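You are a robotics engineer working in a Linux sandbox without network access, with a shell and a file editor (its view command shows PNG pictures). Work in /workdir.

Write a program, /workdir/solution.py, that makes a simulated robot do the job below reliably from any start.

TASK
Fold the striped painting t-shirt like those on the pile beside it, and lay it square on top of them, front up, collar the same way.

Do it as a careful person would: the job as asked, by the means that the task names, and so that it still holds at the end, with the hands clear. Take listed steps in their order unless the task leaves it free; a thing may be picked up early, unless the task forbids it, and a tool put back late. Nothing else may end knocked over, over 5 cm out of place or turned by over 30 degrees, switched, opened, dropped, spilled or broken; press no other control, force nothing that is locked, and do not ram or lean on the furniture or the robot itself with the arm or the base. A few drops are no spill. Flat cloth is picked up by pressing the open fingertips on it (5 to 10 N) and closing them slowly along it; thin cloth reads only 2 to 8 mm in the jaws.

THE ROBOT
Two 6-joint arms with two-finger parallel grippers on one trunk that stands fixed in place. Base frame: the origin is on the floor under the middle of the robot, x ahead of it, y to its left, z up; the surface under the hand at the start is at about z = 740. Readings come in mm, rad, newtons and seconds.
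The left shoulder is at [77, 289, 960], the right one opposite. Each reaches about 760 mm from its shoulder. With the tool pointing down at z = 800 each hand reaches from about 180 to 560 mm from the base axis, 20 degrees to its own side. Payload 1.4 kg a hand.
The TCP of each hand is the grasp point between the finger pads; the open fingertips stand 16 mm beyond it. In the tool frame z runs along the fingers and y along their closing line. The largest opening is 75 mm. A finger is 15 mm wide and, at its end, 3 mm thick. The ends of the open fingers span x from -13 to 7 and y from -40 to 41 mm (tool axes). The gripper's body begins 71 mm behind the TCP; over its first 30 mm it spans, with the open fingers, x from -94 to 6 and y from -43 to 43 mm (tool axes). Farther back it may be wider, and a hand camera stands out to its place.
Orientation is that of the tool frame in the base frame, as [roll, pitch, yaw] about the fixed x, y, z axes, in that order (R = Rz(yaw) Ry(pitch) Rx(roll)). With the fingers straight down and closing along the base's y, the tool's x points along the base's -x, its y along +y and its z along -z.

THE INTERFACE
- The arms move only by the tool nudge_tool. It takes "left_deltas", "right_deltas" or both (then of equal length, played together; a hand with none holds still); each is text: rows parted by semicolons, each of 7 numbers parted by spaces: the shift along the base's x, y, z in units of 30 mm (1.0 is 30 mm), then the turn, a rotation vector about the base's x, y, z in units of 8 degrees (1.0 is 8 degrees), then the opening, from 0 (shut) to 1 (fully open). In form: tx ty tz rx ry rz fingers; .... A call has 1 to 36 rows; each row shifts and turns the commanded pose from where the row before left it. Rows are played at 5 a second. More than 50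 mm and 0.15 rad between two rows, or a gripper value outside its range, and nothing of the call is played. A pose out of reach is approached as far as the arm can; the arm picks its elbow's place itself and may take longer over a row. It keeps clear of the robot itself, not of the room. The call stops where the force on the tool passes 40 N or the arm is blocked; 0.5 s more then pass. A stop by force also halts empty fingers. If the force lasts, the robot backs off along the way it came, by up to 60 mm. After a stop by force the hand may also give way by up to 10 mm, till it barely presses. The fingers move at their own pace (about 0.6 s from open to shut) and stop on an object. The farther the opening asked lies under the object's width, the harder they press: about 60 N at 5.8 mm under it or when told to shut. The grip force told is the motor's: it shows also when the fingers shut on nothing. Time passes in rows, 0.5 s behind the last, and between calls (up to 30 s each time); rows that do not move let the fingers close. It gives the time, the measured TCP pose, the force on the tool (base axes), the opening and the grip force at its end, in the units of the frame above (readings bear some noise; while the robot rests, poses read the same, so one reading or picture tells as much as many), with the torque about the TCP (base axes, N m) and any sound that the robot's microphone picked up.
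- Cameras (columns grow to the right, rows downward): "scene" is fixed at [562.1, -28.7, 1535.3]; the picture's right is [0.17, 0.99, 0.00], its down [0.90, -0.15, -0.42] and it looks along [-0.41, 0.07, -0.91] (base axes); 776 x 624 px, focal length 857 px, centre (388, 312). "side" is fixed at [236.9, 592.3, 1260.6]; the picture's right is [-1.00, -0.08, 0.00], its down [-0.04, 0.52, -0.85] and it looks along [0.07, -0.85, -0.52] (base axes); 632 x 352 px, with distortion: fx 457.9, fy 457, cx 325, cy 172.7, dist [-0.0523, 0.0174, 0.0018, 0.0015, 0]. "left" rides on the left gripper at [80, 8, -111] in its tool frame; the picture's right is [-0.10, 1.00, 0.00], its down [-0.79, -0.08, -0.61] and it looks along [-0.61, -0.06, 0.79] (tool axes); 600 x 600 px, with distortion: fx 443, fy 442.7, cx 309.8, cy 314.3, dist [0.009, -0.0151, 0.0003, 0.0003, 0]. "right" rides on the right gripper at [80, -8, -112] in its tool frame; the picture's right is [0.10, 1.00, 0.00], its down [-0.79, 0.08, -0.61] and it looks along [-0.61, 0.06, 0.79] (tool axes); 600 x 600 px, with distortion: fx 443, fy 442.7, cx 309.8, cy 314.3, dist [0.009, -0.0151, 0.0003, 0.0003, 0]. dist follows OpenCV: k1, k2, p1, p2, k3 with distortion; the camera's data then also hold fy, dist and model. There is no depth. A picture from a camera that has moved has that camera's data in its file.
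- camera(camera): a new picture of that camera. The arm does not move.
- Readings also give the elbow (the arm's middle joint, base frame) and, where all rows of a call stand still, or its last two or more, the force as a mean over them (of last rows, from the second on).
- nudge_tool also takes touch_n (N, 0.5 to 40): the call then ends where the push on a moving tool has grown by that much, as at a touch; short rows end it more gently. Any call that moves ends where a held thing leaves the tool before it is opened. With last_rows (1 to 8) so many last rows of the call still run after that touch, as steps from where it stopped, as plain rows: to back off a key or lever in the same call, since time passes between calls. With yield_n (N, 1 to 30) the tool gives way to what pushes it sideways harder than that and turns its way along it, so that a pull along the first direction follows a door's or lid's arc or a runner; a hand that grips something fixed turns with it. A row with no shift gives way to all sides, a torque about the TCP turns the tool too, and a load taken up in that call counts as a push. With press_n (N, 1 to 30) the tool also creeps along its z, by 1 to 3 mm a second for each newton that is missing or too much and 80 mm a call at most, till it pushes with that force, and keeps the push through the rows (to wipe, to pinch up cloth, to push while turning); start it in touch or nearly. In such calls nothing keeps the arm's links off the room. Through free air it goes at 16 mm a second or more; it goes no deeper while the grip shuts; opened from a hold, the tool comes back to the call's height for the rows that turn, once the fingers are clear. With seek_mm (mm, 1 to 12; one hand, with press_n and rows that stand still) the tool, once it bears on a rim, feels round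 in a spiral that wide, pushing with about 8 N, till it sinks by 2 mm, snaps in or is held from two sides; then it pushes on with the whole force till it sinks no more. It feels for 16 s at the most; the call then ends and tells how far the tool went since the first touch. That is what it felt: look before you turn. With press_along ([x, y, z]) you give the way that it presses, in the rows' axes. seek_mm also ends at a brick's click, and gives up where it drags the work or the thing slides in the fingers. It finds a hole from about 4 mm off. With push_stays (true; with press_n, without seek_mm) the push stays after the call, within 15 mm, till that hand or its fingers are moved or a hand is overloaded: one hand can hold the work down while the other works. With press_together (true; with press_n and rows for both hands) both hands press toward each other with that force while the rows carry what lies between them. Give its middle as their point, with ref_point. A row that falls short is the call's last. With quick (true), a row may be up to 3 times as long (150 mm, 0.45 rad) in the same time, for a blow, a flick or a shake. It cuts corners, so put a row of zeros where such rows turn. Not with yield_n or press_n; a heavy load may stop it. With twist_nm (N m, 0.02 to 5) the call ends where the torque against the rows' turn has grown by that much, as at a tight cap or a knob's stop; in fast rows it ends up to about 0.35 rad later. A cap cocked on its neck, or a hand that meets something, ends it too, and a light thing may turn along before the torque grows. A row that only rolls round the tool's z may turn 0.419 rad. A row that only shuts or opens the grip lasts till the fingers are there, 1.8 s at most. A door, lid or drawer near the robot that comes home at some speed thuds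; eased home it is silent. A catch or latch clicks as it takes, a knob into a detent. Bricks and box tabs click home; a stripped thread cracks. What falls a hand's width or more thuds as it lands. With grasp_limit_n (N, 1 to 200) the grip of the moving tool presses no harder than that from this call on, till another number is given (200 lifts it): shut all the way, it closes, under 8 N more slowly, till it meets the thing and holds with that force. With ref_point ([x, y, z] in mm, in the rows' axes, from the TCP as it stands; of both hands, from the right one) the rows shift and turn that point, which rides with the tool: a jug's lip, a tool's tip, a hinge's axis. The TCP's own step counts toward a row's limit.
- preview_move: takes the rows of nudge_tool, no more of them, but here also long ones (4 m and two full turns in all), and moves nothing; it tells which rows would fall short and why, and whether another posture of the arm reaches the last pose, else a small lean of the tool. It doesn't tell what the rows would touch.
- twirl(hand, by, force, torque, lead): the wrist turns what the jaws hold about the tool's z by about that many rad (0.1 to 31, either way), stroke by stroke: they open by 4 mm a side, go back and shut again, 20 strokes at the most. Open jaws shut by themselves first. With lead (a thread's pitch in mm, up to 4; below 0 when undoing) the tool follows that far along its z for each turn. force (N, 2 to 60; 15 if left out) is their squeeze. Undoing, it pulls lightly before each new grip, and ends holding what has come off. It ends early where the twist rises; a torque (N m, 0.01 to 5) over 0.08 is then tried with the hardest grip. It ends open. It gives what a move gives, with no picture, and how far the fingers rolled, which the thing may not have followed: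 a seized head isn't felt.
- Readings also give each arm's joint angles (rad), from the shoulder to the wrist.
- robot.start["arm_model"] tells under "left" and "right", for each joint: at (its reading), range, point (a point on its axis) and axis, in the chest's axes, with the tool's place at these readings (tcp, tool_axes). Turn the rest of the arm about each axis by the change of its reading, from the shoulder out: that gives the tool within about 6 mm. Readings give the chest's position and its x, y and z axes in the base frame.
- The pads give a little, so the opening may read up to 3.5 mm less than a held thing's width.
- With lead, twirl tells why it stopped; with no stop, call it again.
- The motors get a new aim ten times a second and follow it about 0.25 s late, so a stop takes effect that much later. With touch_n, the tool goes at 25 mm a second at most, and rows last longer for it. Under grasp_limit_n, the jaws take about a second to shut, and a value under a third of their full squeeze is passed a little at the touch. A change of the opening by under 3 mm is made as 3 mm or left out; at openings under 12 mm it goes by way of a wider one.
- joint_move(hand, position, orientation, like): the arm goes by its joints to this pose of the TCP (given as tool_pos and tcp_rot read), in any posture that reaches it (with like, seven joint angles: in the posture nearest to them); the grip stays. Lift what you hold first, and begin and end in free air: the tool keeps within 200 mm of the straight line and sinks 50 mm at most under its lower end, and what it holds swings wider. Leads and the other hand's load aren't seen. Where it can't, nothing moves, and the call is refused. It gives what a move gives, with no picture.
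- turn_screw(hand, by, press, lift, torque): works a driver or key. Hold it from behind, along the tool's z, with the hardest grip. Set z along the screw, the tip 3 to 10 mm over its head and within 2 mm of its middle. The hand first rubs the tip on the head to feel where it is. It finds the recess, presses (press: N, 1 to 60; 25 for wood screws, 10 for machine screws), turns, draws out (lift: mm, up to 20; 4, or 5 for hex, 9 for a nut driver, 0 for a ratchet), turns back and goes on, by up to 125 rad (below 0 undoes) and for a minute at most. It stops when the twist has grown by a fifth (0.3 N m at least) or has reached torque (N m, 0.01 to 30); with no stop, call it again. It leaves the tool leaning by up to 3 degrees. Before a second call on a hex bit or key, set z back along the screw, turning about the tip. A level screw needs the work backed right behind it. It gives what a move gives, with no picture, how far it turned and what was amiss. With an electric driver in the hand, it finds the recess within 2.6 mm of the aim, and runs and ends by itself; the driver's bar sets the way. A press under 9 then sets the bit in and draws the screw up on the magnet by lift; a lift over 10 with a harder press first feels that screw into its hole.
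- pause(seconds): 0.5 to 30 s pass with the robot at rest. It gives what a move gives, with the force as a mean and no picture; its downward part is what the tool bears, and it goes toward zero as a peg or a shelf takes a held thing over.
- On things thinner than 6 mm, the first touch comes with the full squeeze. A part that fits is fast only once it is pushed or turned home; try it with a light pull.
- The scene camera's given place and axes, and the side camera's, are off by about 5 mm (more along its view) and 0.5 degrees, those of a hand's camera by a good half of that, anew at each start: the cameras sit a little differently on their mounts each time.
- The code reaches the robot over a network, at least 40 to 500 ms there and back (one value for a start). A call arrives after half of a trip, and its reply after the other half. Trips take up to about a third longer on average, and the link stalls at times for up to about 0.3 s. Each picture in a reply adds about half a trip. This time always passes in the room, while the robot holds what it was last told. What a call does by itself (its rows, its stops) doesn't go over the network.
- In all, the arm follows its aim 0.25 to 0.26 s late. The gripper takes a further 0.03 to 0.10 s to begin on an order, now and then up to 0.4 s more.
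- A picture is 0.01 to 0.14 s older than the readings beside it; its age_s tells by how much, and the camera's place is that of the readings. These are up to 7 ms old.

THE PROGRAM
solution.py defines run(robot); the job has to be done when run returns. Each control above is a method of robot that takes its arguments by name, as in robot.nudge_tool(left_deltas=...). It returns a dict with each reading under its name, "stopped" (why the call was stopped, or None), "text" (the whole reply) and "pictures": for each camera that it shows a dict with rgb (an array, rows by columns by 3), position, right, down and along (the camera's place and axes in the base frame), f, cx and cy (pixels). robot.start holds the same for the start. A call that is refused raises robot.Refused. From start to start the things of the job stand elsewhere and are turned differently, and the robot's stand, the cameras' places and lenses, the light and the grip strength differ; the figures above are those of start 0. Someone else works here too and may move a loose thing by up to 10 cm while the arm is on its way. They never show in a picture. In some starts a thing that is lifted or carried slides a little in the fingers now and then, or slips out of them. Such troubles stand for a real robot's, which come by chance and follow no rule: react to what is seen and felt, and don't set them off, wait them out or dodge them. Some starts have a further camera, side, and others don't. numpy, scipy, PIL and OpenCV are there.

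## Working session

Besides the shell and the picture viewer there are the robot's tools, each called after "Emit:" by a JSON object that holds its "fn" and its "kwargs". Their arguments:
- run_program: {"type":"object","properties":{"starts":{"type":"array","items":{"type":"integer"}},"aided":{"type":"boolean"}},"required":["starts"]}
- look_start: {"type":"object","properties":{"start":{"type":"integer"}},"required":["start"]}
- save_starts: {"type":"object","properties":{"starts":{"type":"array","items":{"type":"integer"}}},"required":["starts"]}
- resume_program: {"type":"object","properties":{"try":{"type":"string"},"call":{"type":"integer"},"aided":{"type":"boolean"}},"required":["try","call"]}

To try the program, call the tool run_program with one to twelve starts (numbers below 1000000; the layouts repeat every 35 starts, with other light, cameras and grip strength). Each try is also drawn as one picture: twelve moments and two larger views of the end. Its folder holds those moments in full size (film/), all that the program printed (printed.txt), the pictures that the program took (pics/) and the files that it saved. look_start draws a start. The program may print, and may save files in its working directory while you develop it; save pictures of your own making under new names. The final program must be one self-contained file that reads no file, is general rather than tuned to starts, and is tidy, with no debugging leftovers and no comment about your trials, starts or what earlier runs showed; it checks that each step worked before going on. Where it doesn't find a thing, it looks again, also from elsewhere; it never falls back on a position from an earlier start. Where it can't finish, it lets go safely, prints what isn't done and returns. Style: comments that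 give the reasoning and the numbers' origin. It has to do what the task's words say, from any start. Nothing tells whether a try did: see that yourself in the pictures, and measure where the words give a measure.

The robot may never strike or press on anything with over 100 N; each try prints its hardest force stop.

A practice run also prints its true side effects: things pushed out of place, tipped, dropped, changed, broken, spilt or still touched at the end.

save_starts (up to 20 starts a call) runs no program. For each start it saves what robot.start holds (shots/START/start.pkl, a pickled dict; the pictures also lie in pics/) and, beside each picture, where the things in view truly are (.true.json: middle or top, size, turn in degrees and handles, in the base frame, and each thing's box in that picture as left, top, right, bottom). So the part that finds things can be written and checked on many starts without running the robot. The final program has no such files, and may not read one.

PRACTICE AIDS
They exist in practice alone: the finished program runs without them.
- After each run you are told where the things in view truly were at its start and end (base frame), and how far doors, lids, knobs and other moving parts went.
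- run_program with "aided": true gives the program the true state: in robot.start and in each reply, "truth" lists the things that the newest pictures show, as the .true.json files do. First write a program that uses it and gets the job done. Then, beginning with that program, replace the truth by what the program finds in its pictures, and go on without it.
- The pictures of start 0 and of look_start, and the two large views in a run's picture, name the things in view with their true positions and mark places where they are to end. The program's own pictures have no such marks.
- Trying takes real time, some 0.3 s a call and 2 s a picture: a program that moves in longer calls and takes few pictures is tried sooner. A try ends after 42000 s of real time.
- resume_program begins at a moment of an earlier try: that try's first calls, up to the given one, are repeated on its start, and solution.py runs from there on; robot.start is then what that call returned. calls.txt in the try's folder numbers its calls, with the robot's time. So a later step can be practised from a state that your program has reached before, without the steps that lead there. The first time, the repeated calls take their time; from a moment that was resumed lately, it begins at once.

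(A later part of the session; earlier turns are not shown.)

```bash
cd /workdir; ls runs/009_start5 runs/009_start5/pics; for s in 5 94 29; do echo == $s; cat runs/009_start$s/log.txt | cut -c1-260; done
```

```text
runs/009_start5:
calls.txt
film
film.png
log.txt
pics
printed.txt
solution.py

runs/009_start5/pics:
000_left.json
000_left.png
000_right.json
000_right.png
000_scene.json
000_scene.png
000_side.json
000_side.png
007_left.json
007_left.png
008_side.json
008_side.png
009_scene.json
009_scene.png
018_left.json
018_left.png
019_side.json
019_side.png
020_scene.json
020_scene.png
034_scene.json
034_scene.png
035_side.json
035_side.png
039_left.json
039_left.png
040_side.json
040_side.png
041_scene.json
041_scene.png
047_scene.json
047_scene.png
048_side.json
048_side.png
049_left.json
049_left.png
052_right.json
052_right.png
056_right.json
056_right.png
058_right.json
058_right.png
059_side.json
059_side.png
== 5
   grip {'left': (array([548.9, 180.6]), (np.float64(23.380316436483305), 5)), 'right': (array([241.4,  47.7]), (np.float64(23.380316436483305), -10))}
[pinch] rows 16 t=4.8 real 143  
     l tip [539.2 179.8 739.6] err [ 6.4 -4.8 27.9] [-1.7 -1.  -0.1] F [-5.3, 2.0, 8.0] w 3.1
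     r tip [240.4  48.1 743.4] err [ 1.3  7.9 21.8] [ 1.9  0.  -0.2] F [-0.3, -0.7, 8.5] w 3.1
[ridge1] rows 31 t=11.9 real 365  
     l tip [356.6 226.  761.2] err [-1.3 -6.6 -0.8] [-1.6  0.2 -0.2] F [2.8, -2.3, -0.4] w 2.9
     r tip [257.1 -83.6 764.1] err [4.8 8.8 2.1] [ 2.4 -1.  -0. ] F [1.3, 0.8, 2.0] w 3.1
[rel] rows 4 t=13.7 real 65  
     l tip [355.5 232.5 829.6] err [-2.3 -0.5 -2.4] [-0.5  0.6 -0. ] F [0.0, 0.0, -2.2] w 30.0
     r tip [249.2 -95.4 830.1] err [-2.7 -2.3 -1.9] [ 0.   0.4 -0.2] F [-1.5, -0.5, -2.4] w 30.0
[away] rows 9 t=16.6 real 6  
     l tip [400.1 398.4 962. ] err [ 0.1 -1.6  2. ] [-0.  -0.1 -0. ] F [-3.8, -1.2, -1.4] w 0.0
     r tip [ 370.3 -329.8  959.5] err [ 0.2  0.3 -0.5] [-0.2 -0.3  0.4] F [-0.8, -0.5, -0.8] w 0.0
   truth {'centre': [404.0, 62.0, 747.0], 'top_z': 772.0, 'own_corners': [[288.0, -123.0, 741.0], [431.0, -181.0, 742.0], [605.0, 58.0, 741.0], [439.0, 170.0, 741.0]], 'lies_open': 0.71, 'neck': [461.0, 250.0, 742.0]}
[] rows 3 t=18.0 real 3  
     l tip [398.6 299.  898. ] err [-1.3 -0.9 -2. ] [-0.3  0.5  0. ] F [2.7, 0.4, 0.8] w 37.2
   grip {'left': (array([476. , 198.7]), (-108, 0)), 'right': (array([ 372.5, -119.9]), (72, 0))}
[pinch] rows 24 t=24.7 real 147  
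     l tip [479.2 198.2 744. ] err [19.5 -3.6 24.9] [-0.3 -4.7 -0. ] F [4.2, -3.0, 7.6] w 2.1
     r tip [ 369.5 -123.5  741.2] err [ 6.9  1.3 15.8] [ 0.2 -1.9 -0.1] F [-1.6, -1.8, 8.8] w 2.7
[ridge2] rows 20 t=29.3 real 192  
     l tip [475.9 202.9 763.4] err [-1.4  0.4  1.4] [ 0.1 -0.1  0.2] F [-6.4, 1.2, 0.7] w 2.1
     r tip [ 367.7 -124.9  762.4] err [-3.7 -1.1  0.4] [-0.2 -0.3 -0. ] F [-4.6, -2.4, 1.3] w 2.5
[rel] rows 4 t=31.1 real 47  
     l tip [474.4 202.7 830.3] err [-2.8  0.1 -1.7] [0.2 0.3 0.1] F [6.0, -2.7, -0.8] w 30.0
     r tip [ 367.  -124.2  829.4] err [-4.3 -0.3 -2.6] [-0.6  0.1  0.2] F [7.0, 4.6, -1.1] w 29.6
[away] rows 14 t=34.7 real 10  
     l tip [399.4 399.6 957.1] err [-0.5 -0.4 -2.9] [-0.1  0.3 -0.6] F [-6.7, -1.0, -4.0] w 0.0
     r tip [ 368.8 -328.9  958.9] err [-1.2  1.1 -1.1] [ 0.  -0.1  0.6] F [3.7, 1.1, 0.8] w 0.0
   truth {'centre': [367.0, 81.0, 751.0], 'top_z': 774.0, 'own_corners': [[288.0, -122.0, 742.0], [296.0, -134.0, 741.0], [477.0, 153.0, 742.0], [422.0, 172.0, 750.0]], 'lies_open': 0.44, 'neck': [458.0, 245.0, 744.0]}
[] rows 5 t=36.6 real 4  
     l tip [349.1 252.  895.9] err [-0.8  2.1 -4.1] [-0.2  0.2 -0.1] F [6.4, 0.6, 0.3] w 37.2
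     r tip [ 399.4 -152.7  901.5] err [-0.5 -2.8  1.5] [0.2 0.2 0.1] F [-7.3, -2.6, -2.3] w 37.2
   preview ((0.0, -8, 0), (0.2, -8, 5)) left hand would fall short: row 3 (row 3: the arm would meet the other arm; short by 22.0 mm and 0.0 rad; another posture of the arm reaches the last 
   preview ((0.0, -8, 0), (0.95, 7, 5)) left hand would fall short: row 2, 3, 4 (row 2: the arm would meet the other arm; short by 24.0 mm and 0.0 rad; another posture of the arm reaches the
   preview ((0.75, 7, 0), (0.2, -8, 5)) left hand would fall short: row 3 (row 3: the arm would meet the other arm; short by 21.0 mm and 0.0 rad; another posture of the arm reaches the last 
   preview ((0.75, 7, 0), (0.95, 7, 5)) left hand would fall short: row 3, 4 (row 3: the arm would meet the other arm; short by 19.0 mm and 0.0 rad; another posture of the arm reaches the la
   preview ((1.5, 22, 0), (0.2, -8, 5)) left hand would fall short: row 2, 3, 4 (row 2: the arm would meet the other arm; short by 6.0 mm and 0.0 rad; another posture of the arm reaches the 
   preview ((0.0, -8, 0), (1.9, 22, 10)) left hand would fall short: row 2, 3, 4 (row 2: the arm would meet the other arm; short by 35.0 mm and 0.0 rad; another posture of the arm reaches the
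   preview ((1.5, 22, 0), (0.95, 7, 5)) left hand would fall short: row 3, 4 (row 3: the arm would meet the other arm; short by 7.0 mm and 0.0 rad; another posture of the arm reaches the las
   preview ((0.75, 7, 0), (1.9, 22, 10)) left hand would fall short: row 2, 3 (row 2: the arm would meet the other arm; short by 12.0 mm and 0.0 rad; another posture of the arm reaches the la
   preview ((1.5, 22, 0), (1.9, 22, 10)) left hand would fall short: row 3, 4 (row 3: the arm would meet the other arm; short by 22.0 mm and 0.0 rad; another posture of the arm reaches the la
   grip {'left': (array([297.4,  93.2]), (22, 0)), 'right': (array([430.5,  49.9]), (22, 10))}
[pinch] rows 14 t=39.1 real 4  ['right hand out of reach, approached as far as the arm can: row 6 (row 6: the arm would meet the other arm; short by 20.0 mm and 0.0 rad)']
     l tip [293.7  96.9 788.3] err [ 3.9 -3.8 57.6] [-2.1 -1.   0. ] F [-4.2, 2.6, 0.9] w 40.1
     r tip [428.7  32.1 796.8] err [11.5 -5.1 83.9] [ 3.2 -3.1  0.2] F [-8.5, -7.3, 0.2] w 40.1
   !! IK right [ 537.3  -20.5 1013.6] 32 [0.5 1.1 0.  1.5 1.7 0.9]
   !! IK right [ 543.8  -18.9 1013.4] 537 [0.5 2.1 0.  1.5 1.7 1. ]
   !! IK right [ 543.8  -18.9 1013.4] 537 [0.5 2.1 0.  1.5 1.7 1. ]
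   !! IK right [ 543.8  -18.9 1013.4] 537 [0.5 2.1 0.  1.5 1.7 1. ]
[hang3] rows 17 t=40.1 real 3 stopped in row 2 (left hand): the arm was blocked (arm near the other arm); the commanded pose is now the measured one ['stops so far: 1', 'stopped in row 2 (left hand): the arm was blocked (arm near the other arm); the commanded 
     l tip [295.   96.1 788. ] err [-202.1  -26.5 -210.9] [-1.6 21.9 51.4] F [1.3, -1.0, 0.6] w 0.0
     r tip [428.5  32.7 794.5] err [-117.8   50.5 -203.1] [-23.   15.7  51.4] F [4.8, 2.6, 0.4] w 0.0
   truth {'centre': [367.0, 81.0, 751.0], 'top_z': 774.0, 'own_corners': [[288.0, -122.0, 742.0], [296.0, -134.0, 741.0], [477.0, 153.0, 742.0], [422.0, 172.0, 750.0]], 'lies_open': 0.44, 'neck': [458.0, 245.0, 744.0]}
[lay3] rows 19 t=41.2 real 3  ['left hand out of reach, approached as far as the arm can: row 1 (row 1: the arm would meet the other arm; short by 13.0 mm and 0.052 rad)', 'stops so far: 1']
     l tip [302.   98.1 797.2] err [-3.  49.5 31.2] [-0.1  0.1 49. ] F [3.3, -3.0, -1.7] w 0.0
     r tip [438.7  27.4 811.1] err [ 83.1 113.3  45. ] [ 1.2 -1.8 47.2] F [10.0, 8.9, 0.4] w 0.0
[rel] rows 9 t=42.7 real 3  ['left hand out of reach, approached as far as the arm can: row 2 (row 2: the arm would meet the other arm; short by 6.0 mm and 0.087 rad)', 'stops so far: 1']
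     l tip [305.5  90.7 793.4] err [  0.3  42.1 -42.6] [-0.4 -0.5 40.4] F [-0.8, 0.7, 0.5] w 8.4
     r tip [413.8  -5.7 798.6] err [ 58.3  81.  -37.5] [ 1. -1. 34.] F [3.1, 4.1, 0.9] w 8.2
[away] rows 9 t=45.0 real 4  ['stops so far: 1']
     l tip [400.6 395.5 958.6] err [ 0.5 -4.6 -1.4] [ 0.2 -0.2 -0.5] F [-7.1, -3.0, -2.5] w 0.0
     r tip [ 373.1 -328.7  959.4] err [ 3.1  1.4 -0.6] [-0.5 -0.2 -0.8] F [-4.0, 0.6, -2.9] w 0.0
   truth {'centre': [367.0, 81.0, 751.0], 'top_z': 774.0, 'own_corners': [[288.0, -122.0, 742.0], [296.0, -134.0, 741.0], [477.0, 153.0, 742.0], [422.0, 172.0, 750.0]], 'lies_open': 0.44, 'neck': [458.0, 245.0, 744.0]}
[] rows 5 t=46.9 real 4  ['stops so far: 1']
     l tip [329.7 378.6 928.5] err [-0.2 -1.4 -1.5] [-0.1  0.2 -0.3] F [-2.1, 1.3, 0.0] w 0.0
     r tip [ 334.8 -151.4  922.2] err [ 4.7 -1.3  2.2] [-0.2 -0.2 -0.7] F [1.1, 0.0, 0.5] w 37.8
   grip {'right': (array([330., -20.]), (-70, 0))}
[pinch] rows 14 t=56.3 real 300  ['stops so far: 1']
     r tip [329.7 -23.5 744.2] err [11.5  9.7 17.9] [ 2.2 -2.1 -0.8] F [-0.4, -0.8, 7.9] w 2.1
[up] rows 12 t=59.3 real 123  ['stops so far: 1']
     r tip [ 444.8   20.4 1040.5] err [ 2.  -0.5  0.6] [-0.5  0.3 -1.1] F [3.0, 3.1, 2.3] w 2.1
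   truth {'centre': [447.0, 35.0, 842.0], 'top_z': 1044.0, 'own_corners': [[467.0, -75.0, 901.0], [505.0, -41.0, 855.0], [514.0, 76.0, 742.0], [412.0, 19.0, 741.0]], 'lies_open': 0.2, 'neck': [486.0, 144.0, 742.0]}
[carry] rows 28 t=65.9 real 222  ['stops so far: 1']
     r tip [ 237.3 -427.3  805.7] err [ 9.3 -3.   1.7] [-0.9 -0.1 -0.8] F [3.3, -1.3, 0.6] w 2.1
   truth {'centre': [413.0, -409.0, 787.0], 'top_z': 831.0, 'own_corners': [[353.0, -505.0, 783.0], [395.0, -531.0, 757.0], [549.0, -380.0, 742.0], [440.0, -345.0, 748.0]], 'lies_open': 0.35, 'neck': [539.0, -333.0, 742.0]}
[rel] rows 4 t=67.7 real 76  ['stops so far: 1']
     r tip [ 231.3 -422.9  871.8] err [ 3.4  1.2 -2.2] [-0.3  0.5 -0.9] F [0.0, 0.5, -3.2] w 30.2
[] rows 12 t=71.2 real 9  ['stops so far: 1']
     l tip [399.2 299.1 958.4] err [-0.8 -0.9 -1.6] [-0.1 -0.1 -0.9] F [-1.1, 1.1, 0.2] w 0.0
     r tip [ 381.7 -426.8  982.7] err [ 1.5 -1.7  2.7] [-0.2 -0.7 -1.3] F [-2.6, 0.4, -3.0] w 0.0
   truth {'centre': [416.0, -410.0, 785.0], 'top_z': 832.0, 'own_corners': [[353.0, -506.0, 783.0], [395.0, -529.0, 750.0], [549.0, -380.0, 741.0], [439.0, -345.0, 748.0]], 'lies_open': 0.35, 'neck': [540.0, -331.0, 742.0]}
[] rows 12 t=74.3 real 10  ['stops so far: 1']
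     r tip [ 343.1 -370.9  980.9] err [ 3.2 -0.7  0.9] [-0.6  0.4 -0.4] F [4.0, -2.6, 1.6] w 75.0
   truth {'centre': [416.0, -410.0, 785.0], 'top_z': 832.0, 'own_corners': [[353.0, -506.0, 783.0], [395.0, -529.0, 750.0], [549.0, -380.0, 741.0], [439.0, -345.0, 748.0]], 'lies_open': 0.35, 'neck': [540.0, -331.0, 742.0]}
== 94
   grip {'left': (array([574.8, 150.4]), (np.float64(15.78213466299198), 15)), 'right': (array([252.4,  59.3]), (np.float64(50.78213466299198), 0))}
[pinch] rows 17 t=5.8 real 121  
     l tip [568.9 152.  743.4] err [14.9 -4.4 36.1] [-1.  -3.5 -0.3] F [2.0, -0.2, 9.8] w 3.0
     r tip [250.9  57.2 743.6] err [ 3.7  8.  22.2] [ 1.9 -0.7 -0.1] F [-0.8, -1.1, 8.9] w 1.9
[ridge1] rows 32 t=13.4 real 356  
     l tip [359.4 229.4 761.7] err [ 1.3 -3.4 -0.3] [-0.9 -0.2 -0.3] F [4.2, -2.1, -2.1] w 2.9
     r tip [256.5 -87.6 763.8] err [4.4 5.2 1.8] [ 1.2 -0.5  0.3] F [0.4, 0.7, 2.0] w 1.6
[rel] rows 4 t=15.2 real 52  
     l tip [354.9 232.5 829.2] err [-3.  -0.6 -2.8] [-0.2  0.4 -0.2] F [-4.4, 0.8, -2.7] w 29.9
     r tip [251.5 -94.4 828.8] err [-0.4 -1.2 -3.2] [-0.2  0.3  0.1] F [1.1, -0.6, -2.8] w 29.6
[away] rows 14 t=19.4 real 10  
     l tip [399.7 399.1 959.4] err [-0.4 -1.  -0.6] [ 0.2 -0.4  0.1] F [-3.6, -1.2, -1.1] w 0.0
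     r tip [ 369.  -330.4  960.4] err [-1.  -0.3  0.4] [-0.2 -0.1  0.6] F [-5.4, 0.7, -1.6] w 0.0
   truth {'centre': [424.0, 68.0, 750.0], 'top_z': 788.0, 'own_corners': [[309.0, -117.0, 742.0], [423.0, -137.0, 742.0], [616.0, 78.0, 741.0], [439.0, 154.0, 741.0]], 'lies_open': 0.7, 'neck': [460.0, 252.0, 742.0]}
[] rows 3 t=22.3 real 3  
     l tip [399.9 300.7 897.8] err [ 0.   0.7 -2.2] [-0.1  0.5  0.2] F [2.7, 0.8, 0.5] w 37.3
   grip {'left': (array([468. , 242.7]), (-108, 0)), 'right': (array([364.5, -75.9]), (72, 0))}
[pinch] rows 24 t=34.5 real 352  
     l tip [470.3 243.  742.3] err [19.  -1.4 21.7] [ 0.3 -3.9  0. ] F [-0.3, 0.1, 9.7] w 2.3
     r tip [367.6 -78.4 742.1] err [12.2  3.8 18.1] [ 0.5 -2.9  0. ] F [0.1, 0.3, 8.0] w 2.8
[ridge2] rows 20 t=39.5 real 162  
     l tip [468.2 249.2 763.1] err [-1.1  2.7  1.1] [ 0.1  0.1 -0.1] F [-7.3, 1.3, 2.3] w 2.3
     r tip [361.9 -80.8 763.1] err [-1.4 -1.   1.1] [-0.4 -0.2 -0.1] F [-6.2, -4.4, 1.0] w 2.5
[rel] rows 4 t=41.5 real 49  
     l tip [468.  247.6 828.2] err [-1.2  1.  -3.8] [0.2 0.3 0.1] F [0.3, 1.2, -2.0] w 30.4
     r tip [362.9 -81.1 827.8] err [-0.4 -1.2 -4.2] [-0.6  0.1 -0.2] F [-1.6, -1.5, -1.8] w 30.5
[away] rows 14 t=45.7 real 12  
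     l tip [401.2 400.4 957.9] err [ 1.2  0.4 -2.1] [ 0.   0.1 -0.2] F [-2.3, -0.2, -1.6] w 0.0
     r tip [ 369.5 -329.9  958.2] err [-0.5  0.2 -1.8] [-0.2  0.1  0.4] F [-2.2, -0.1, -2.0] w 0.0
   truth {'centre': [346.0, 90.0, 755.0], 'top_z': 791.0, 'own_corners': [[311.0, -112.0, 745.0], [271.0, -78.0, 744.0], [448.0, 158.0, 742.0], [359.0, 167.0, 752.0]], 'lies_open': 0.37, 'neck': [461.0, 253.0, 751.0]}
[] rows 5 t=49.0 real 5  
     l tip [351.7 251.7 898.3] err [ 1.8  1.7 -1.7] [-0.1  0.3 -0.2] F [3.8, 0.2, -0.5] w 38.0
     r tip [ 398.1 -150.8  900. ] err [-1.9 -0.8  0. ] [0.1 0.1 0.1] F [-6.2, -2.6, -1.8] w 38.0
   preview ((0.0, -8, 0), (0.4, -8, 10)) left hand would fall short: row 2, 3 (row 2: the arm would meet the other arm; short by 20.0 mm and 0.0 rad; another posture of the arm reaches the la
   preview ((0.0, -8, 0), (1.15, 7, 10)) left hand would fall short: row 2, 3 (row 2: the arm would meet the other arm; short by 21.0 mm and 0.0 rad; another posture of the arm reaches the la
   preview ((0.75, 7, 0), (0.4, -8, 10)) left hand would fall short: row 2 (row 2: the arm would meet the other arm; short by 11.0 mm and 0.0 rad; another posture of the arm reaches the last 
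   preview ((0.0, -8, 0), (1.9, 22, 10)) left hand would fall short: row 2, 3, 4 (row 2: the arm would meet the other arm; short by 31.0 mm and 0.0 rad; another posture of the arm reaches the
   preview ((0.75, 7, 0), (1.15, 7, 10)) left hand would fall short: row 2, 3, 4 (row 2: the arm would meet the other arm; short by 26.0 mm and 0.0 rad; another posture of the arm reaches the
   preview ((1.5, 22, 0), (0.4, -8, 10)) left hand would fall short: row 2, 3, 4 (row 2: the arm would meet the other arm; short by 17.0 mm and 0.0 rad; another posture of the arm reaches the
   preview ((0.75, 7, 0), (1.9, 22, 10)) left hand would fall short: row 2, 3 (row 2: the arm would meet the other arm; short by 17.0 mm and 0.0 rad; another posture of the arm reaches the la
   preview ((1.5, 22, 0), (1.15, 7, 10)) left hand would fall short: row 2, 3, 4 (row 2: the arm would meet the other arm; short by 5.0 mm and 0.0 rad; another posture of the arm reaches the 
   preview ((1.5, 22, 0), (1.9, 22, 10)) left hand would fall short: row 2, 3 (row 2: the arm would meet the other arm; short by 7.0 mm and 0.0 rad; another posture of the arm reaches the las
   grip {'left': (array([285.3, 129.8]), (22, 0)), 'right': (array([418.5,  86.5]), (22, 10))}
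[pinch] rows 15 t=54.6 real 5  ['left hand out of reach, approached as far as the arm can: row 7 (row 7: the arm would meet the other arm; short by 7.0 mm and 0.0 rad)', 'right hand out of reach, approached as far as the arm can: row 7 (row 7: the arm would me
     l tip [284.4 138.3 789.4] err [ 6.1  2.2 56.7] [-1.5 -0.9 -0.2] F [-4.3, 1.9, 0.8] w 41.0
     r tip [419.2  73.3 795.7] err [13.2  0.3 84.8] [ 3.9 -3.1  0.3] F [-11.0, -10.7, -0.6] w 41.0
   !! IK right [ 537.3  -20.5 1013.6] 33 [0.5 1.1 0.  1.5 1.7 0.9]
   !! IK right [ 543.8  -18.9 1013.4] 537 [0.5 2.1 0.  1.5 1.7 1. ]
   !! IK right [ 543.8  -18.9 1013.4] 537 [0.5 2.1 0.  1.5 1.7 1. ]
   !! IK right [ 543.8  -18.9 1013.4] 537 [0.5 2.1 0.  1.5 1.7 1. ]
[hang3] rows 18 t=55.9 real 3 stopped in row 2 (left hand): the arm was blocked (arm near the other arm); the commanded pose is now the measured one ['stops so far: 1', 'stopped in row 2 (left hand): the arm was blocked (arm near the other arm); the commanded 
     l tip [285.  137.9 789.3] err [-212.    15.3 -209.6] [-1.3 22.  51.2] F [0.9, -0.5, 0.4] w 0.0
     r tip [419.8  73.3 794.6] err [-126.6   91.  -203.1] [-22.6  15.4  51. ] F [2.9, 2.9, 0.7] w 0.0
   truth {'centre': [346.0, 90.0, 755.0], 'top_z': 791.0, 'own_corners': [[311.0, -112.0, 745.0], [271.0, -78.0, 744.0], [448.0, 158.0, 742.0], [359.0, 167.0, 752.0]], 'lies_open': 0.37, 'neck': [461.0, 253.0, 751.0]}
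[lay3] rows 19 t=58.0 real 4  ['left hand out of reach, approached as far as the arm can: row 1 (row 1: the arm would meet the other arm; short by 12.0 mm and 0.035 rad)', 'stops so far: 1']
     l tip [297.3 135.9 799.3] err [-7.9 87.4 33.3] [-0.5 -0.5 48.5] F [-1.0, -0.6, -0.2] w 0.0
     r tip [430.   62.9 808.6] err [ 74.5 148.8  42.5] [ 1.4 -1.7 46.8] F [4.8, 4.2, 0.2] w 0.0
[rel] rows 9 t=59.6 real 4  ['left hand out of reach, approached as far as the arm can: row 3 (row 3: the arm would meet the other arm; short by 7.0 mm and 0.07 rad)', 'stops so far: 1']
     l tip [300.  107.8 788.7] err [ -5.1  59.3 -47.3] [-0.3 -0.3 32.5] F [0.0, 0.3, 0.4] w 12.8
     r tip [398.7  -2.  792.5] err [ 43.1  85.1 -43.6] [ 0.9 -1.  26.9] F [7.0, 7.6, -2.4] w 13.3
[away] rows 9 t=62.3 real 6  ['stops so far: 1']
     l tip [398.1 398.3 959.5] err [-1.9 -1.8 -0.5] [ 0.4 -0.1 -0.4] F [-8.0, -2.3, -3.9] w 0.0
     r tip [ 372.  -328.9  961.2] err [1.8 1.1 1.2] [-0.1 -0.7 -0.9] F [-2.8, 1.4, -1.7] w 0.0
   truth {'centre': [346.0, 90.0, 755.0], 'top_z': 791.0, 'own_corners': [[311.0, -112.0, 745.0], [271.0, -78.0, 744.0], [448.0, 158.0, 742.0], [359.0, 167.0, 752.0]], 'lies_open': 0.37, 'neck': [461.0, 253.0, 751.0]}
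[] rows 5 t=65.7 real 4  ['stops so far: 1']
     l tip [329.6 381.1 928.5] err [-0.4  1.1 -1.5] [ 0.   0.1 -0.2] F [6.7, 0.3, 2.3] w 0.0
     r tip [ 332.6 -151.3  923.8] err [ 2.4 -1.3  3.8] [ 0.2 -0.7 -0.4] F [4.3, 0.7, 3.2] w 37.0
   grip {'right': (array([454.1, -59.9]), (20, 0))}
[pinch] rows 16 t=71.0 real 11  ['stops so far: 1']
     r tip [450.9 -59.2 740.6] err [ 7.1  7.1 20.4] [ 2.  -1.5 -0.8] F [6.3, 4.0, 6.3] w 0.0
[carry] rows 20 t=75.9 real 11  ['stops so far: 1']
     r tip [ 331.9 -504.6  809.3] err [ 1.7 -0.5  5.3] [-0.4 -0.6 -0.7] F [1.5, -0.2, 1.8] w 0.0
   truth {'centre': [346.0, 90.0, 755.0], 'top_z': 791.0, 'own_corners': [[311.0, -112.0, 745.0], [271.0, -78.0, 744.0], [448.0, 158.0, 742.0], [359.0, 167.0, 752.0]], 'lies_open': 0.37, 'neck': [461.0, 253.0, 751.0]}
[rel] rows 4 t=78.5 real 7  ['stops so far: 1']
     r tip [ 330.4 -503.1  873.1] err [ 0.3  0.9 -0.9] [-0.1 -0.3 -0.8] F [-0.1, 0.5, -3.1] w 30.0
[] rows 4 t=80.1 real 4  ['stops so far: 1']
     l tip [398.3 299.  958.4] err [-1.7 -1.1 -1.6] [ 0.2 -0.  -0.7] F [-8.5, 0.4, -3.3] w 0.0
     r tip [ 381.  -424.2  981.3] err [0.8 0.8 1.3] [-0.  -0.7 -0.5] F [0.2, -0.2, -1.2] w 0.0
   truth {'centre': [346.0, 90.0, 755.0], 'top_z': 791.0, 'own_corners': [[311.0, -112.0, 745.0], [271.0, -78.0, 744.0], [448.0, 158.0, 742.0], [359.0, 167.0, 752.0]], 'lies_open': 0.37, 'neck': [461.0, 253.0, 751.0]}
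[] rows 12 t=83.8 real 9  ['stops so far: 1']
     r tip [ 342.3 -370.7  980.5] err [ 2.4 -0.5  0.5] [-0.7  0.3 -0.4] F [1.3, -1.8, 1.3] w 75.0
   truth {'centre': [346.0, 90.0, 755.0], 'top_z': 791.0, 'own_corners': [[311.0, -112.0, 745.0], [271.0, -78.0, 744.0], [448.0, 158.0, 742.0], [359.0, 167.0, 752.0]], 'lies_open': 0.37, 'neck': [461.0, 253.0, 751.0]}
== 29
   grip {'left': (array([575.3, 175.3]), (np.float64(14.4043397803209), 15)), 'right': (array([250.9,  92. ]), (np.float64(14.4043397803209), -10))}
[pinch] rows 16 t=5.1 real 124  
     l tip [573.2 171.6 742.2] err [18.8 -8.5 34.2] [-1.9 -4.5 -0.2] F [1.9, -0.5, 9.8] w 3.0
     r tip [251.8  89.8 747. ] err [ 3.8  7.5 29.1] [ 1.6  0.3 -0.3] F [2.5, 1.9, 10.9] w 3.0
[ridge1] rows 32 t=12.4 real 378  
     l tip [361.  230.  759.7] err [ 2.9 -3.  -2.3] [-0.2 -0.5 -0.2] F [4.5, -1.8, -1.6] w 3.0
     r tip [257.1 -92.3 764.9] err [4.9 0.6 2.9] [ 0.6 -0.7 -0.1] F [3.0, 2.1, 0.3] w 2.6
[rel] rows 4 t=14.0 real 40  
     l tip [354.5 232.8 828.1] err [-3.4 -0.3 -3.9] [ 0.1  0.3 -0.2] F [-1.0, -1.3, -2.1] w 30.0
     r tip [254.4 -94.4 828.8] err [ 2.4 -1.3 -3.2] [-0.   0.1 -0.1] F [0.3, 0.2, -3.3] w 29.6
[away] rows 9 t=16.4 real 5  
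     l tip [400.8 399.  960.7] err [ 0.8 -1.1  0.7] [ 0.3 -0.2  0.1] F [0.1, -1.5, 0.0] w 0.0
     r tip [ 370.1 -330.2  961.1] err [ 0.  -0.2  1.1] [-0.1 -0.2  0.3] F [-8.2, 1.2, -4.3] w 0.0
   truth {'centre': [412.0, 70.0, 747.0], 'top_z': 769.0, 'own_corners': [[257.0, -119.0, 742.0], [458.0, -183.0, 742.0], [620.0, 96.0, 742.0], [414.0, 164.0, 741.0]], 'lies_open': 0.73, 'neck': [453.0, 263.0, 742.0]}
[] rows 3 t=17.9 real 3  
     l tip [400.  302.1 901.2] err [0.1 2.1 1.2] [ 0.1  0.3 -0.2] F [3.5, 1.1, 1.2] w 37.4
   grip {'left': (array([503. , 196.7]), (-108, 0)), 'right': (array([ 399.5, -121.9]), (72, 0))}
[pinch] rows 24 t=24.7 real 168  
     l tip [504.7 197.5 739.9] err [19.2 -2.5 23.6] [-0.2 -3.9 -0.1] F [-0.9, 0.0, 7.2] w 4.1
     r tip [ 396.5 -122.3  742.2] err [ 7.9  4.5 18.6] [ 0.4 -1.7 -0.3] F [0.3, 0.8, 9.9] w 3.3
[ridge2] rows 20 t=29.4 real 203  
     l tip [502.5 199.  762.7] err [-1.8 -1.5  0.7] [-0.  -0.   0.1] F [-7.6, 1.9, 0.7] w 4.1
     r tip [ 393.6 -123.3  761.8] err [-4.7  2.4 -0.2] [ 0.   0.  -0.3] F [-4.5, -2.2, 0.7] w 3.3
[rel] rows 4 t=31.5 real 78  
     l tip [502.8 199.8 828.2] err [-1.4 -0.7 -3.8] [0.1 0.3 0.1] F [-3.3, 0.8, -2.0] w 30.0
     r tip [ 395.1 -124.1  827.5] err [-3.2  1.6 -4.5] [0.  0.1 0.2] F [-2.2, 0.7, -1.9] w 30.3
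[away] rows 14 t=35.4 real 9  
     l tip [402.3 400.  956.8] err [ 2.4  0.  -3.2] [ 0.1  0.3 -0.5] F [-0.1, 0.4, -0.6] w 0.0
     r tip [ 368.8 -328.9  956.4] err [-1.1  1.1 -3.6] [-0.   0.4  0.5] F [0.1, 0.2, -1.5] w 0.0
   truth {'centre': [391.0, 79.0, 748.0], 'top_z': 775.0, 'own_corners': [[262.0, -118.0, 742.0], [342.0, -143.0, 742.0], [387.0, 208.0, 745.0], [424.0, 159.0, 741.0]], 'lies_open': 0.51, 'neck': [471.0, 256.0, 742.0]}
[] rows 5 t=37.4 real 3  
     l tip [352.7 252.6 899.9] err [ 2.7  2.6 -0.1] [-0.1  0.1 -0.2] F [6.4, -1.1, 1.4] w 37.4
     r tip [ 395.4 -148.4  898.1] err [-4.5  1.6 -1.9] [-0.1  0.4  0.2] F [-6.6, -3.3, -1.0] w 38.1
   preview ((0.0, -8, 0), (0.4, -8, 10)) left hand would fall short: row 2, 3, 4 (row 2: the arm would meet the other arm; short by 31.0 mm and 0.0 rad; another posture of the arm reaches the
   preview ((0.0, -8, 0), (1.15, 7, 10)) left hand would fall short: row 2, 3, 4 (row 2: the arm would meet the other arm; short by 35.0 mm and 0.0 rad; another posture of the arm reaches the
   preview ((0.75, 7, 0), (0.4, -8, 10)) left hand would fall short: row 2, 3, 4 (row 2: the arm would meet the other arm; short by 29.0 mm and 0.0 rad; another posture of the arm reaches the
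   preview ((0.0, -8, 0), (1.9, 22, 10)) left hand would fall short: row 2, 3, 4 (row 2: the arm would meet the other arm; short by 28.0 mm and 0.0 rad; another posture of the arm reaches the
   preview ((0.75, 7, 0), (1.15, 7, 10)) left hand would fall short: row 2, 3, 4 (row 2: the arm would meet the other arm; short by 20.0 mm and 0.0 rad; another posture of the arm reaches the
   preview ((1.5, 22, 0), (0.4, -8, 10)) left hand would fall short: row 3 (row 3: the arm would meet the other arm; short by 21.0 mm and 0.0 rad; another posture of the arm reaches the last 
   preview ((0.75, 7, 0), (1.9, 22, 10)) left hand would fall short: row 2, 3 (row 2: the arm would meet the other arm; short by 13.0 mm and 0.0 rad; another posture of the arm reaches the la
   preview ((1.5, 22, 0), (1.15, 7, 10)) left hand would fall short: row 2 (row 2: the arm would meet the other arm; short by 11.0 mm and 0.0 rad; another posture of the arm reaches the last 
   preview ((1.5, 22, 0), (1.9, 22, 10)) left hand would fall short: row 2 (row 2: the arm would meet the other arm; short by 11.0 mm and 0.0 rad; another posture of the arm reaches the last 
   grip {'left': (array([319.9,  86.6]), (22, 0)), 'right': (array([453. ,  43.3]), (22, 10))}
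[pinch] rows 14 t=40.3 real 5 stopped in row 7 (right hand): the arm was blocked; the commanded pose is now the measured one ['left hand out of reach, approached as far as the arm can: row 6 (row 6: the arm would meet the other arm; short by 4.0 mm and 0.0 rad
     l tip [320.5  99.1 793.1] err [ 8.7  4.8 63.9] [-2.2 -1.4  0.3] F [1.3, 0.2, -1.1] w 40.3
     r tip [451.   20.2 801.1] err [ 11.9 -11.   89.7] [ 3.1 -2.8 -0.1] F [0.1, 0.2, 0.5] w 41.1
   !! IK right [ 537.3  -20.5 1013.6] 37 [0.5 1.1 0.  1.5 1.7 0.9]
   !! IK right [ 543.8  -18.9 1013.4] 537 [0.5 2.1 0.  1.5 1.7 1. ]
   !! IK right [ 543.8  -18.9 1013.4] 537 [0.5 2.1 0.  1.5 1.7 1. ]
   !! IK right [ 543.8  -18.9 1013.4] 537 [0.5 2.1 0.  1.5 1.7 1. ]
[hang3] rows 17 t=41.3 real 2 stopped in row 2 (left hand): the arm was blocked (arm near the other arm); the commanded pose is now the measured one ['stops so far: 2', 'stopped in row 2 (left hand): the arm was blocked (arm near the other arm); the commanded 
     l tip [320.2  98.  792.7] err [-176.9  -24.5 -206.2] [-1.9 21.9 51.7] F [0.1, -0.5, 0.0] w 0.0
     r tip [452.1  21.7 799.2] err [ -94.2   39.5 -198.4] [-22.7  15.6  50.8] F [2.9, 1.4, -0.2] w 0.0
   truth {'centre': [391.0, 79.0, 748.0], 'top_z': 775.0, 'own_corners': [[262.0, -118.0, 742.0], [342.0, -143.0, 742.0], [387.0, 208.0, 745.0], [424.0, 159.0, 741.0]], 'lies_open': 0.51, 'neck': [471.0, 256.0, 742.0]}
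[lay3] rows 31 t=48.8 real 18  ["left hand out of reach, approached as far as the arm can: row 31 (row 31: the arm would meet the robot's body; short by 25.0 mm and 0.035 rad)", 'stops so far: 2']
     l tip [ 229.  -351.8  828.3] err [19.5  2.8 22.1] [-1.  -1.   1.1] F [2.7, -6.4, -1.0] w 0.0
     r tip [ 247.9 -494.6  808.7] err [1.  0.9 2.7] [0.  0.1 0.3] F [4.8, -5.2, -1.0] w 0.0
[rel] rows 4 t=50.1 real 4  ["left hand out of reach, approached as far as the arm can: row 1 (row 1: the arm would meet the robot's body; short by 14.0 mm and 0.017 rad)", 'stops so far: 2']
     l tip [ 229.3 -351.5  827. ] err [ 19.9   2.6 -48.6] [ 2.1 -0.3  1.1] F [-1.1, 3.3, 1.1] w 15.2
     r tip [ 247.1 -496.   807.9] err [  0.2  -0.5 -68.1] [-0.1 -0.   0.1] F [0.3, 0.2, 1.7] w 15.2
[] rows 16 t=54.5 real 9  ['stops so far: 2']
     l tip [396.  305.3 957. ] err [-4.1  5.3 -3. ] [-0.  -0.2 -0. ] F [-2.6, -0.1, -1.0] w 0.0
     r tip [ 377.5 -424.6  979.6] err [-2.5  0.3 -0.4] [ 0.3 -0.  -0.6] F [-2.6, 1.4, -1.8] w 0.0
   truth {'centre': [391.0, 79.0, 748.0], 'top_z': 775.0, 'own_corners': [[262.0, -118.0, 742.0], [342.0, -143.0, 742.0], [387.0, 208.0, 745.0], [424.0, 159.0, 741.0]], 'lies_open': 0.51, 'neck': [471.0, 256.0, 742.0]}
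[] rows 12 t=57.6 real 6  ['stops so far: 2']
     r tip [ 339.6 -369.2  978.1] err [-0.4  0.8 -1.9] [-0.1 -0.1  0.1] F [4.4, -3.1, 1.7] w 75.1
   truth {'centre': [391.0, 79.0, 748.0], 'top_z': 775.0, 'own_corners': [[262.0, -118.0, 742.0], [342.0, -143.0, 742.0], [387.0, 208.0, 745.0], [424.0, 159.0, 741.0]], 'lies_open': 0.51, 'neck': [471.0, 256.0, 742.0]}
```

View /workdir/runs/009_start5/film.png

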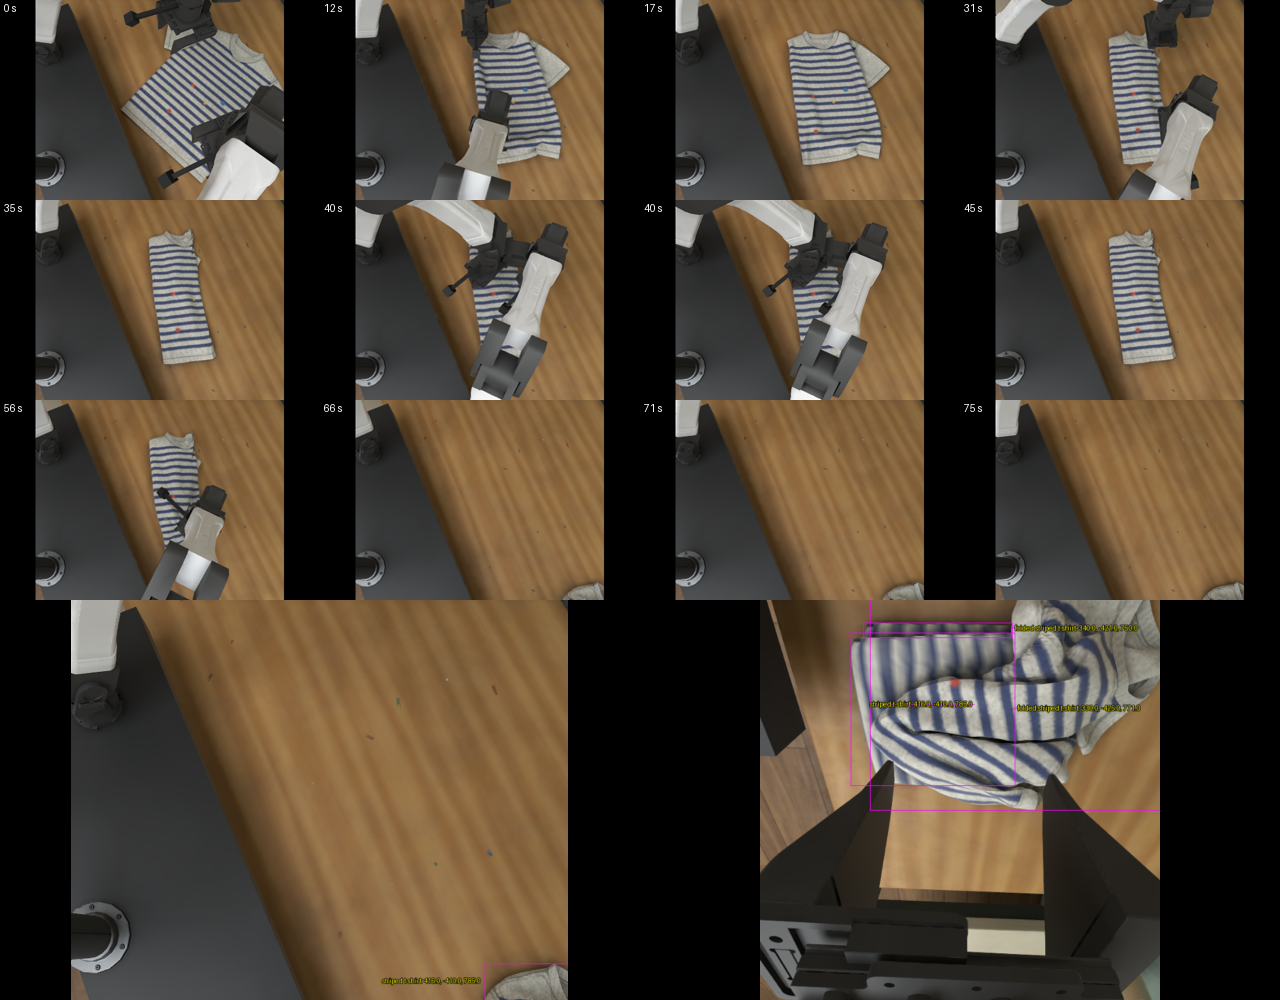

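```bash
cd /workdir; cat dev/mont.py; for s in 5 40 75 110 20 55 90 24 59 94 29 64; do echo "== $s: $(grep -c preview runs/009_start$s/log.txt) $(grep -A0 'hang3' runs/009_start$s/log.txt | cut -c1-100)"; grep truth runs/009_start$s/log.txt | head -3 | cut -c1-220; done
```

```text
import cv2, numpy as np, sys
def mont(files,out,cols=4,w=480):
    ims=[]
    for f in files:
        im=cv2.imread(f) if isinstance(f,str) else f
        h=int(im.shape[0]*w/im.shape[1]); im=cv2.resize(im,(w,h),interpolation=cv2.INTER_AREA)
        if isinstance(f,str): cv2.putText(im,f[-28:],(3,12),0,0.4,(0,255,255),1)
        ims.append(im)
    H=max(i.shape[0] for i in ims)
    rows=(len(ims)+cols-1)//cols
    M=np.zeros((rows*H,cols*w,3),np.uint8)
    for k,i in enumerate(ims): M[k//cols*H:k//cols*H+i.shape[0],k%cols*w:(k%cols+1)*w]=i
    cv2.imwrite(out,M)
if __name__=='__main__':
    mont(sys.argv[4:],sys.argv[1],int(sys.argv[2]),int(sys.argv[3]))
== 5: 9 [hang3] rows 17 t=40.1 real 3 stopped in row 2 (left hand): the arm was blocked (arm near the other 
   truth {'centre': [404.0, 62.0, 747.0], 'top_z': 772.0, 'own_corners': [[288.0, -123.0, 741.0], [431.0, -181.0, 742.0], [605.0, 58.0, 741.0], [439.0, 170.0, 741.0]], 'lies_open': 0.71, 'neck': [461.0, 250.0, 742.0]}
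   truth {'centre': [367.0, 81.0, 751.0], 'top_z': 774.0, 'own_corners': [[288.0, -122.0, 742.0], [296.0, -134.0, 741.0], [477.0, 153.0, 742.0], [422.0, 172.0, 750.0]], 'lies_open': 0.44, 'neck': [458.0, 245.0, 744.0]}
   truth {'centre': [367.0, 81.0, 751.0], 'top_z': 774.0, 'own_corners': [[288.0, -122.0, 742.0], [296.0, -134.0, 741.0], [477.0, 153.0, 742.0], [422.0, 172.0, 750.0]], 'lies_open': 0.44, 'neck': [458.0, 245.0, 744.0]}
== 40: 9 [hang3] rows 18 t=40.9 real 3  ['left hand out of reach, approached as far as the arm can: row 3 (ro
   truth {'centre': [407.0, 60.0, 746.0], 'top_z': 764.0, 'own_corners': [[280.0, -118.0, 742.0], [456.0, -192.0, 742.0], [611.0, 52.0, 741.0], [423.0, 171.0, 741.0]], 'lies_open': 0.73, 'neck': [457.0, 249.0, 742.0]}
   truth {'centre': [385.0, 69.0, 749.0], 'top_z': 773.0, 'own_corners': [[280.0, -118.0, 742.0], [353.0, -150.0, 741.0], [405.0, 162.0, 746.0], [424.0, 169.0, 741.0]], 'lies_open': 0.5, 'neck': [467.0, 242.0, 742.0]}
   truth {'centre': [385.0, 69.0, 749.0], 'top_z': 773.0, 'own_corners': [[280.0, -118.0, 742.0], [353.0, -150.0, 741.0], [405.0, 162.0, 746.0], [424.0, 169.0, 741.0]], 'lies_open': 0.5, 'neck': [467.0, 242.0, 742.0]}
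== 75: 1 [hang3] rows 19 t=68.9 real 230  
   truth {'centre': [405.0, 61.0, 746.0], 'top_z': 765.0, 'own_corners': [[287.0, -116.0, 741.0], [424.0, -171.0, 742.0], [612.0, 54.0, 741.0], [428.0, 162.0, 741.0]], 'lies_open': 0.7, 'neck': [458.0, 248.0, 742.0]}
   truth {'centre': [342.0, 76.0, 752.0], 'top_z': 779.0, 'own_corners': [[246.0, -119.0, 742.0], [294.0, -122.0, 742.0], [433.0, 151.0, 742.0], [367.0, 181.0, 766.0]], 'lies_open': 0.45, 'neck': [388.0, 243.0, 742.0]}
   truth {'centre': [534.0, 51.0, 902.0], 'top_z': 1019.0, 'own_corners': [[478.0, 126.0, 771.0], [532.0, 20.0, 782.0], [582.0, -28.0, 852.0], [511.0, 117.0, 866.0]], 'lies_open': 0.15, 'neck': [570.0, 108.0, 832.0]}
== 110: 9 [hang3] rows 17 t=45.7 real 2 stopped in row 2 (left hand): the arm was blocked (arm near the other 
   truth {'centre': [400.0, 60.0, 747.0], 'top_z': 768.0, 'own_corners': [[283.0, -120.0, 741.0], [436.0, -195.0, 742.0], [600.0, 54.0, 742.0], [418.0, 163.0, 741.0]], 'lies_open': 0.71, 'neck': [461.0, 248.0, 742.0]}
   truth {'centre': [373.0, 69.0, 750.0], 'top_z': 770.0, 'own_corners': [[281.0, -121.0, 742.0], [331.0, -166.0, 742.0], [429.0, 141.0, 749.0], [420.0, 160.0, 741.0]], 'lies_open': 0.46, 'neck': [463.0, 231.0, 746.0]}
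   truth {'centre': [373.0, 69.0, 750.0], 'top_z': 770.0, 'own_corners': [[281.0, -121.0, 742.0], [331.0, -166.0, 742.0], [429.0, 141.0, 749.0], [420.0, 160.0, 741.0]], 'lies_open': 0.46, 'neck': [463.0, 231.0, 746.0]}
== 20: 9 [hang3] rows 18 t=48.0 real 4  ['left hand out of reach, approached as far as the arm can: row 3 (ro
   truth {'centre': [429.0, -136.0, 759.0], 'top_z': 800.0, 'own_corners': [[270.0, -149.0, 742.0], [438.0, -174.0, 758.0], [642.0, -158.0, 741.0], [433.0, -220.0, 741.0]], 'lies_open': 0.35, 'neck': [419.0, -61.0, 743.0
   truth {'centre': [324.0, -92.0, 764.0], 'top_z': 817.0, 'own_corners': [[220.0, -113.0, 741.0], [299.0, -76.0, 756.0], [395.0, -224.0, 741.0], [291.0, -124.0, 741.0]], 'lies_open': 0.25, 'neck': [396.0, 15.0, 743.0]}
   truth {'centre': [324.0, -92.0, 764.0], 'top_z': 817.0, 'own_corners': [[220.0, -113.0, 741.0], [299.0, -76.0, 756.0], [395.0, -224.0, 741.0], [291.0, -124.0, 741.0]], 'lies_open': 0.25, 'neck': [396.0, 15.0, 743.0]}
== 55: 3 [hang3] rows 16 t=33.7 real 3 stopped in row 1 (left hand): the arm was blocked (arm near the other 
   truth {'centre': [459.0, 41.0, 742.0], 'top_z': 748.0, 'own_corners': [[191.0, 137.0, 742.0], [282.0, -183.0, 742.0], [638.0, -171.0, 743.0], [500.0, 315.0, 743.0]], 'lies_open': 1.0, 'neck': [654.0, 96.0, 742.0]}
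   truth {'centre': [459.0, 41.0, 742.0], 'top_z': 748.0, 'own_corners': [[191.0, 137.0, 742.0], [282.0, -183.0, 742.0], [638.0, -171.0, 743.0], [500.0, 315.0, 743.0]], 'lies_open': 1.0, 'neck': [654.0, 96.0, 742.0]}
   truth {'centre': [459.0, 41.0, 742.0], 'top_z': 748.0, 'own_corners': [[191.0, 137.0, 742.0], [282.0, -183.0, 742.0], [638.0, -171.0, 743.0], [500.0, 315.0, 743.0]], 'lies_open': 1.0, 'neck': [654.0, 96.0, 742.0]}
== 90: 9 [hang3] rows 17 t=41.5 real 3  ['left hand out of reach, approached as far as the arm can: row 2 (ro
   truth {'centre': [404.0, 63.0, 747.0], 'top_z': 772.0, 'own_corners': [[290.0, -135.0, 742.0], [434.0, -187.0, 742.0], [603.0, 93.0, 741.0], [448.0, 162.0, 742.0]], 'lies_open': 0.68, 'neck': [449.0, 254.0, 742.0]}
   truth {'centre': [376.0, 77.0, 749.0], 'top_z': 769.0, 'own_corners': [[271.0, -124.0, 742.0], [308.0, -144.0, 742.0], [442.0, 175.0, 745.0], [407.0, 182.0, 752.0]], 'lies_open': 0.47, 'neck': [462.0, 247.0, 745.0]}
   truth {'centre': [376.0, 77.0, 749.0], 'top_z': 769.0, 'own_corners': [[271.0, -124.0, 742.0], [308.0, -144.0, 742.0], [442.0, 175.0, 745.0], [407.0, 182.0, 752.0]], 'lies_open': 0.47, 'neck': [462.0, 247.0, 745.0]}
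== 24: 9 [hang3] rows 18 t=47.9 real 3 stopped in row 1 (left hand): the arm was blocked (arm near the other 
   truth {'centre': [425.0, 68.0, 749.0], 'top_z': 786.0, 'own_corners': [[320.0, -120.0, 742.0], [422.0, -136.0, 742.0], [611.0, 75.0, 741.0], [450.0, 165.0, 746.0]], 'lies_open': 0.69, 'neck': [457.0, 252.0, 742.0]}
   truth {'centre': [342.0, 91.0, 756.0], 'top_z': 789.0, 'own_corners': [[314.0, -115.0, 749.0], [256.0, -72.0, 751.0], [429.0, 163.0, 741.0], [361.0, 172.0, 752.0]], 'lies_open': 0.36, 'neck': [462.0, 256.0, 752.0]}
   truth {'centre': [342.0, 91.0, 756.0], 'top_z': 789.0, 'own_corners': [[314.0, -115.0, 749.0], [256.0, -72.0, 751.0], [429.0, 163.0, 741.0], [361.0, 172.0, 752.0]], 'lies_open': 0.36, 'neck': [462.0, 256.0, 752.0]}
== 59: 9 [hang3] rows 17 t=41.3 real 3  ['left hand out of reach, approached as far as the arm can: row 2 (ro
   truth {'centre': [403.0, 65.0, 747.0], 'top_z': 772.0, 'own_corners': [[288.0, -131.0, 742.0], [447.0, -189.0, 748.0], [608.0, 89.0, 741.0], [447.0, 168.0, 741.0]], 'lies_open': 0.67, 'neck': [457.0, 244.0, 749.0]}
   truth {'centre': [383.0, 72.0, 749.0], 'top_z': 776.0, 'own_corners': [[288.0, -129.0, 742.0], [350.0, -163.0, 742.0], [398.0, 181.0, 746.0], [451.0, 170.0, 741.0]], 'lies_open': 0.51, 'neck': [436.0, 256.0, 749.0]}
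   truth {'centre': [383.0, 72.0, 749.0], 'top_z': 776.0, 'own_corners': [[288.0, -129.0, 742.0], [350.0, -163.0, 742.0], [398.0, 181.0, 746.0], [451.0, 170.0, 741.0]], 'lies_open': 0.51, 'neck': [436.0, 256.0, 749.0]}
== 94: 9 [hang3] rows 18 t=55.9 real 3 stopped in row 2 (left hand): the arm was blocked (arm near the other 
   truth {'centre': [424.0, 68.0, 750.0], 'top_z': 788.0, 'own_corners': [[309.0, -117.0, 742.0], [423.0, -137.0, 742.0], [616.0, 78.0, 741.0], [439.0, 154.0, 741.0]], 'lies_open': 0.7, 'neck': [460.0, 252.0, 742.0]}
   truth {'centre': [346.0, 90.0, 755.0], 'top_z': 791.0, 'own_corners': [[311.0, -112.0, 745.0], [271.0, -78.0, 744.0], [448.0, 158.0, 742.0], [359.0, 167.0, 752.0]], 'lies_open': 0.37, 'neck': [461.0, 253.0, 751.0]}
   truth {'centre': [346.0, 90.0, 755.0], 'top_z': 791.0, 'own_corners': [[311.0, -112.0, 745.0], [271.0, -78.0, 744.0], [448.0, 158.0, 742.0], [359.0, 167.0, 752.0]], 'lies_open': 0.37, 'neck': [461.0, 253.0, 751.0]}
== 29: 9 [hang3] rows 17 t=41.3 real 2 stopped in row 2 (left hand): the arm was blocked (arm near the other 
   truth {'centre': [412.0, 70.0, 747.0], 'top_z': 769.0, 'own_corners': [[257.0, -119.0, 742.0], [458.0, -183.0, 742.0], [620.0, 96.0, 742.0], [414.0, 164.0, 741.0]], 'lies_open': 0.73, 'neck': [453.0, 263.0, 742.0]}
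   truth {'centre': [391.0, 79.0, 748.0], 'top_z': 775.0, 'own_corners': [[262.0, -118.0, 742.0], [342.0, -143.0, 742.0], [387.0, 208.0, 745.0], [424.0, 159.0, 741.0]], 'lies_open': 0.51, 'neck': [471.0, 256.0, 742.0]}
   truth {'centre': [391.0, 79.0, 748.0], 'top_z': 775.0, 'own_corners': [[262.0, -118.0, 742.0], [342.0, -143.0, 742.0], [387.0, 208.0, 745.0], [424.0, 159.0, 741.0]], 'lies_open': 0.51, 'neck': [471.0, 256.0, 742.0]}
== 64: 9 [hang3] rows 18 t=54.1 real 3 stopped in row 2 (left hand): the arm was blocked (forearm on the othe
   truth {'centre': [431.0, 72.0, 750.0], 'top_z': 785.0, 'own_corners': [[286.0, -112.0, 742.0], [430.0, -141.0, 742.0], [633.0, 101.0, 741.0], [441.0, 169.0, 741.0]], 'lies_open': 0.71, 'neck': [464.0, 257.0, 742.0]}
   truth {'centre': [351.0, 96.0, 755.0], 'top_z': 786.0, 'own_corners': [[293.0, -114.0, 748.0], [271.0, -73.0, 743.0], [444.0, 176.0, 741.0], [393.0, 158.0, 741.0]], 'lies_open': 0.39, 'neck': [465.0, 261.0, 755.0]}
   truth {'centre': [351.0, 96.0, 755.0], 'top_z': 786.0, 'own_corners': [[293.0, -114.0, 748.0], [271.0, -73.0, 743.0], [444.0, 176.0, 741.0], [393.0, 158.0, 741.0]], 'lies_open': 0.39, 'neck': [465.0, 261.0, 755.0]}
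```

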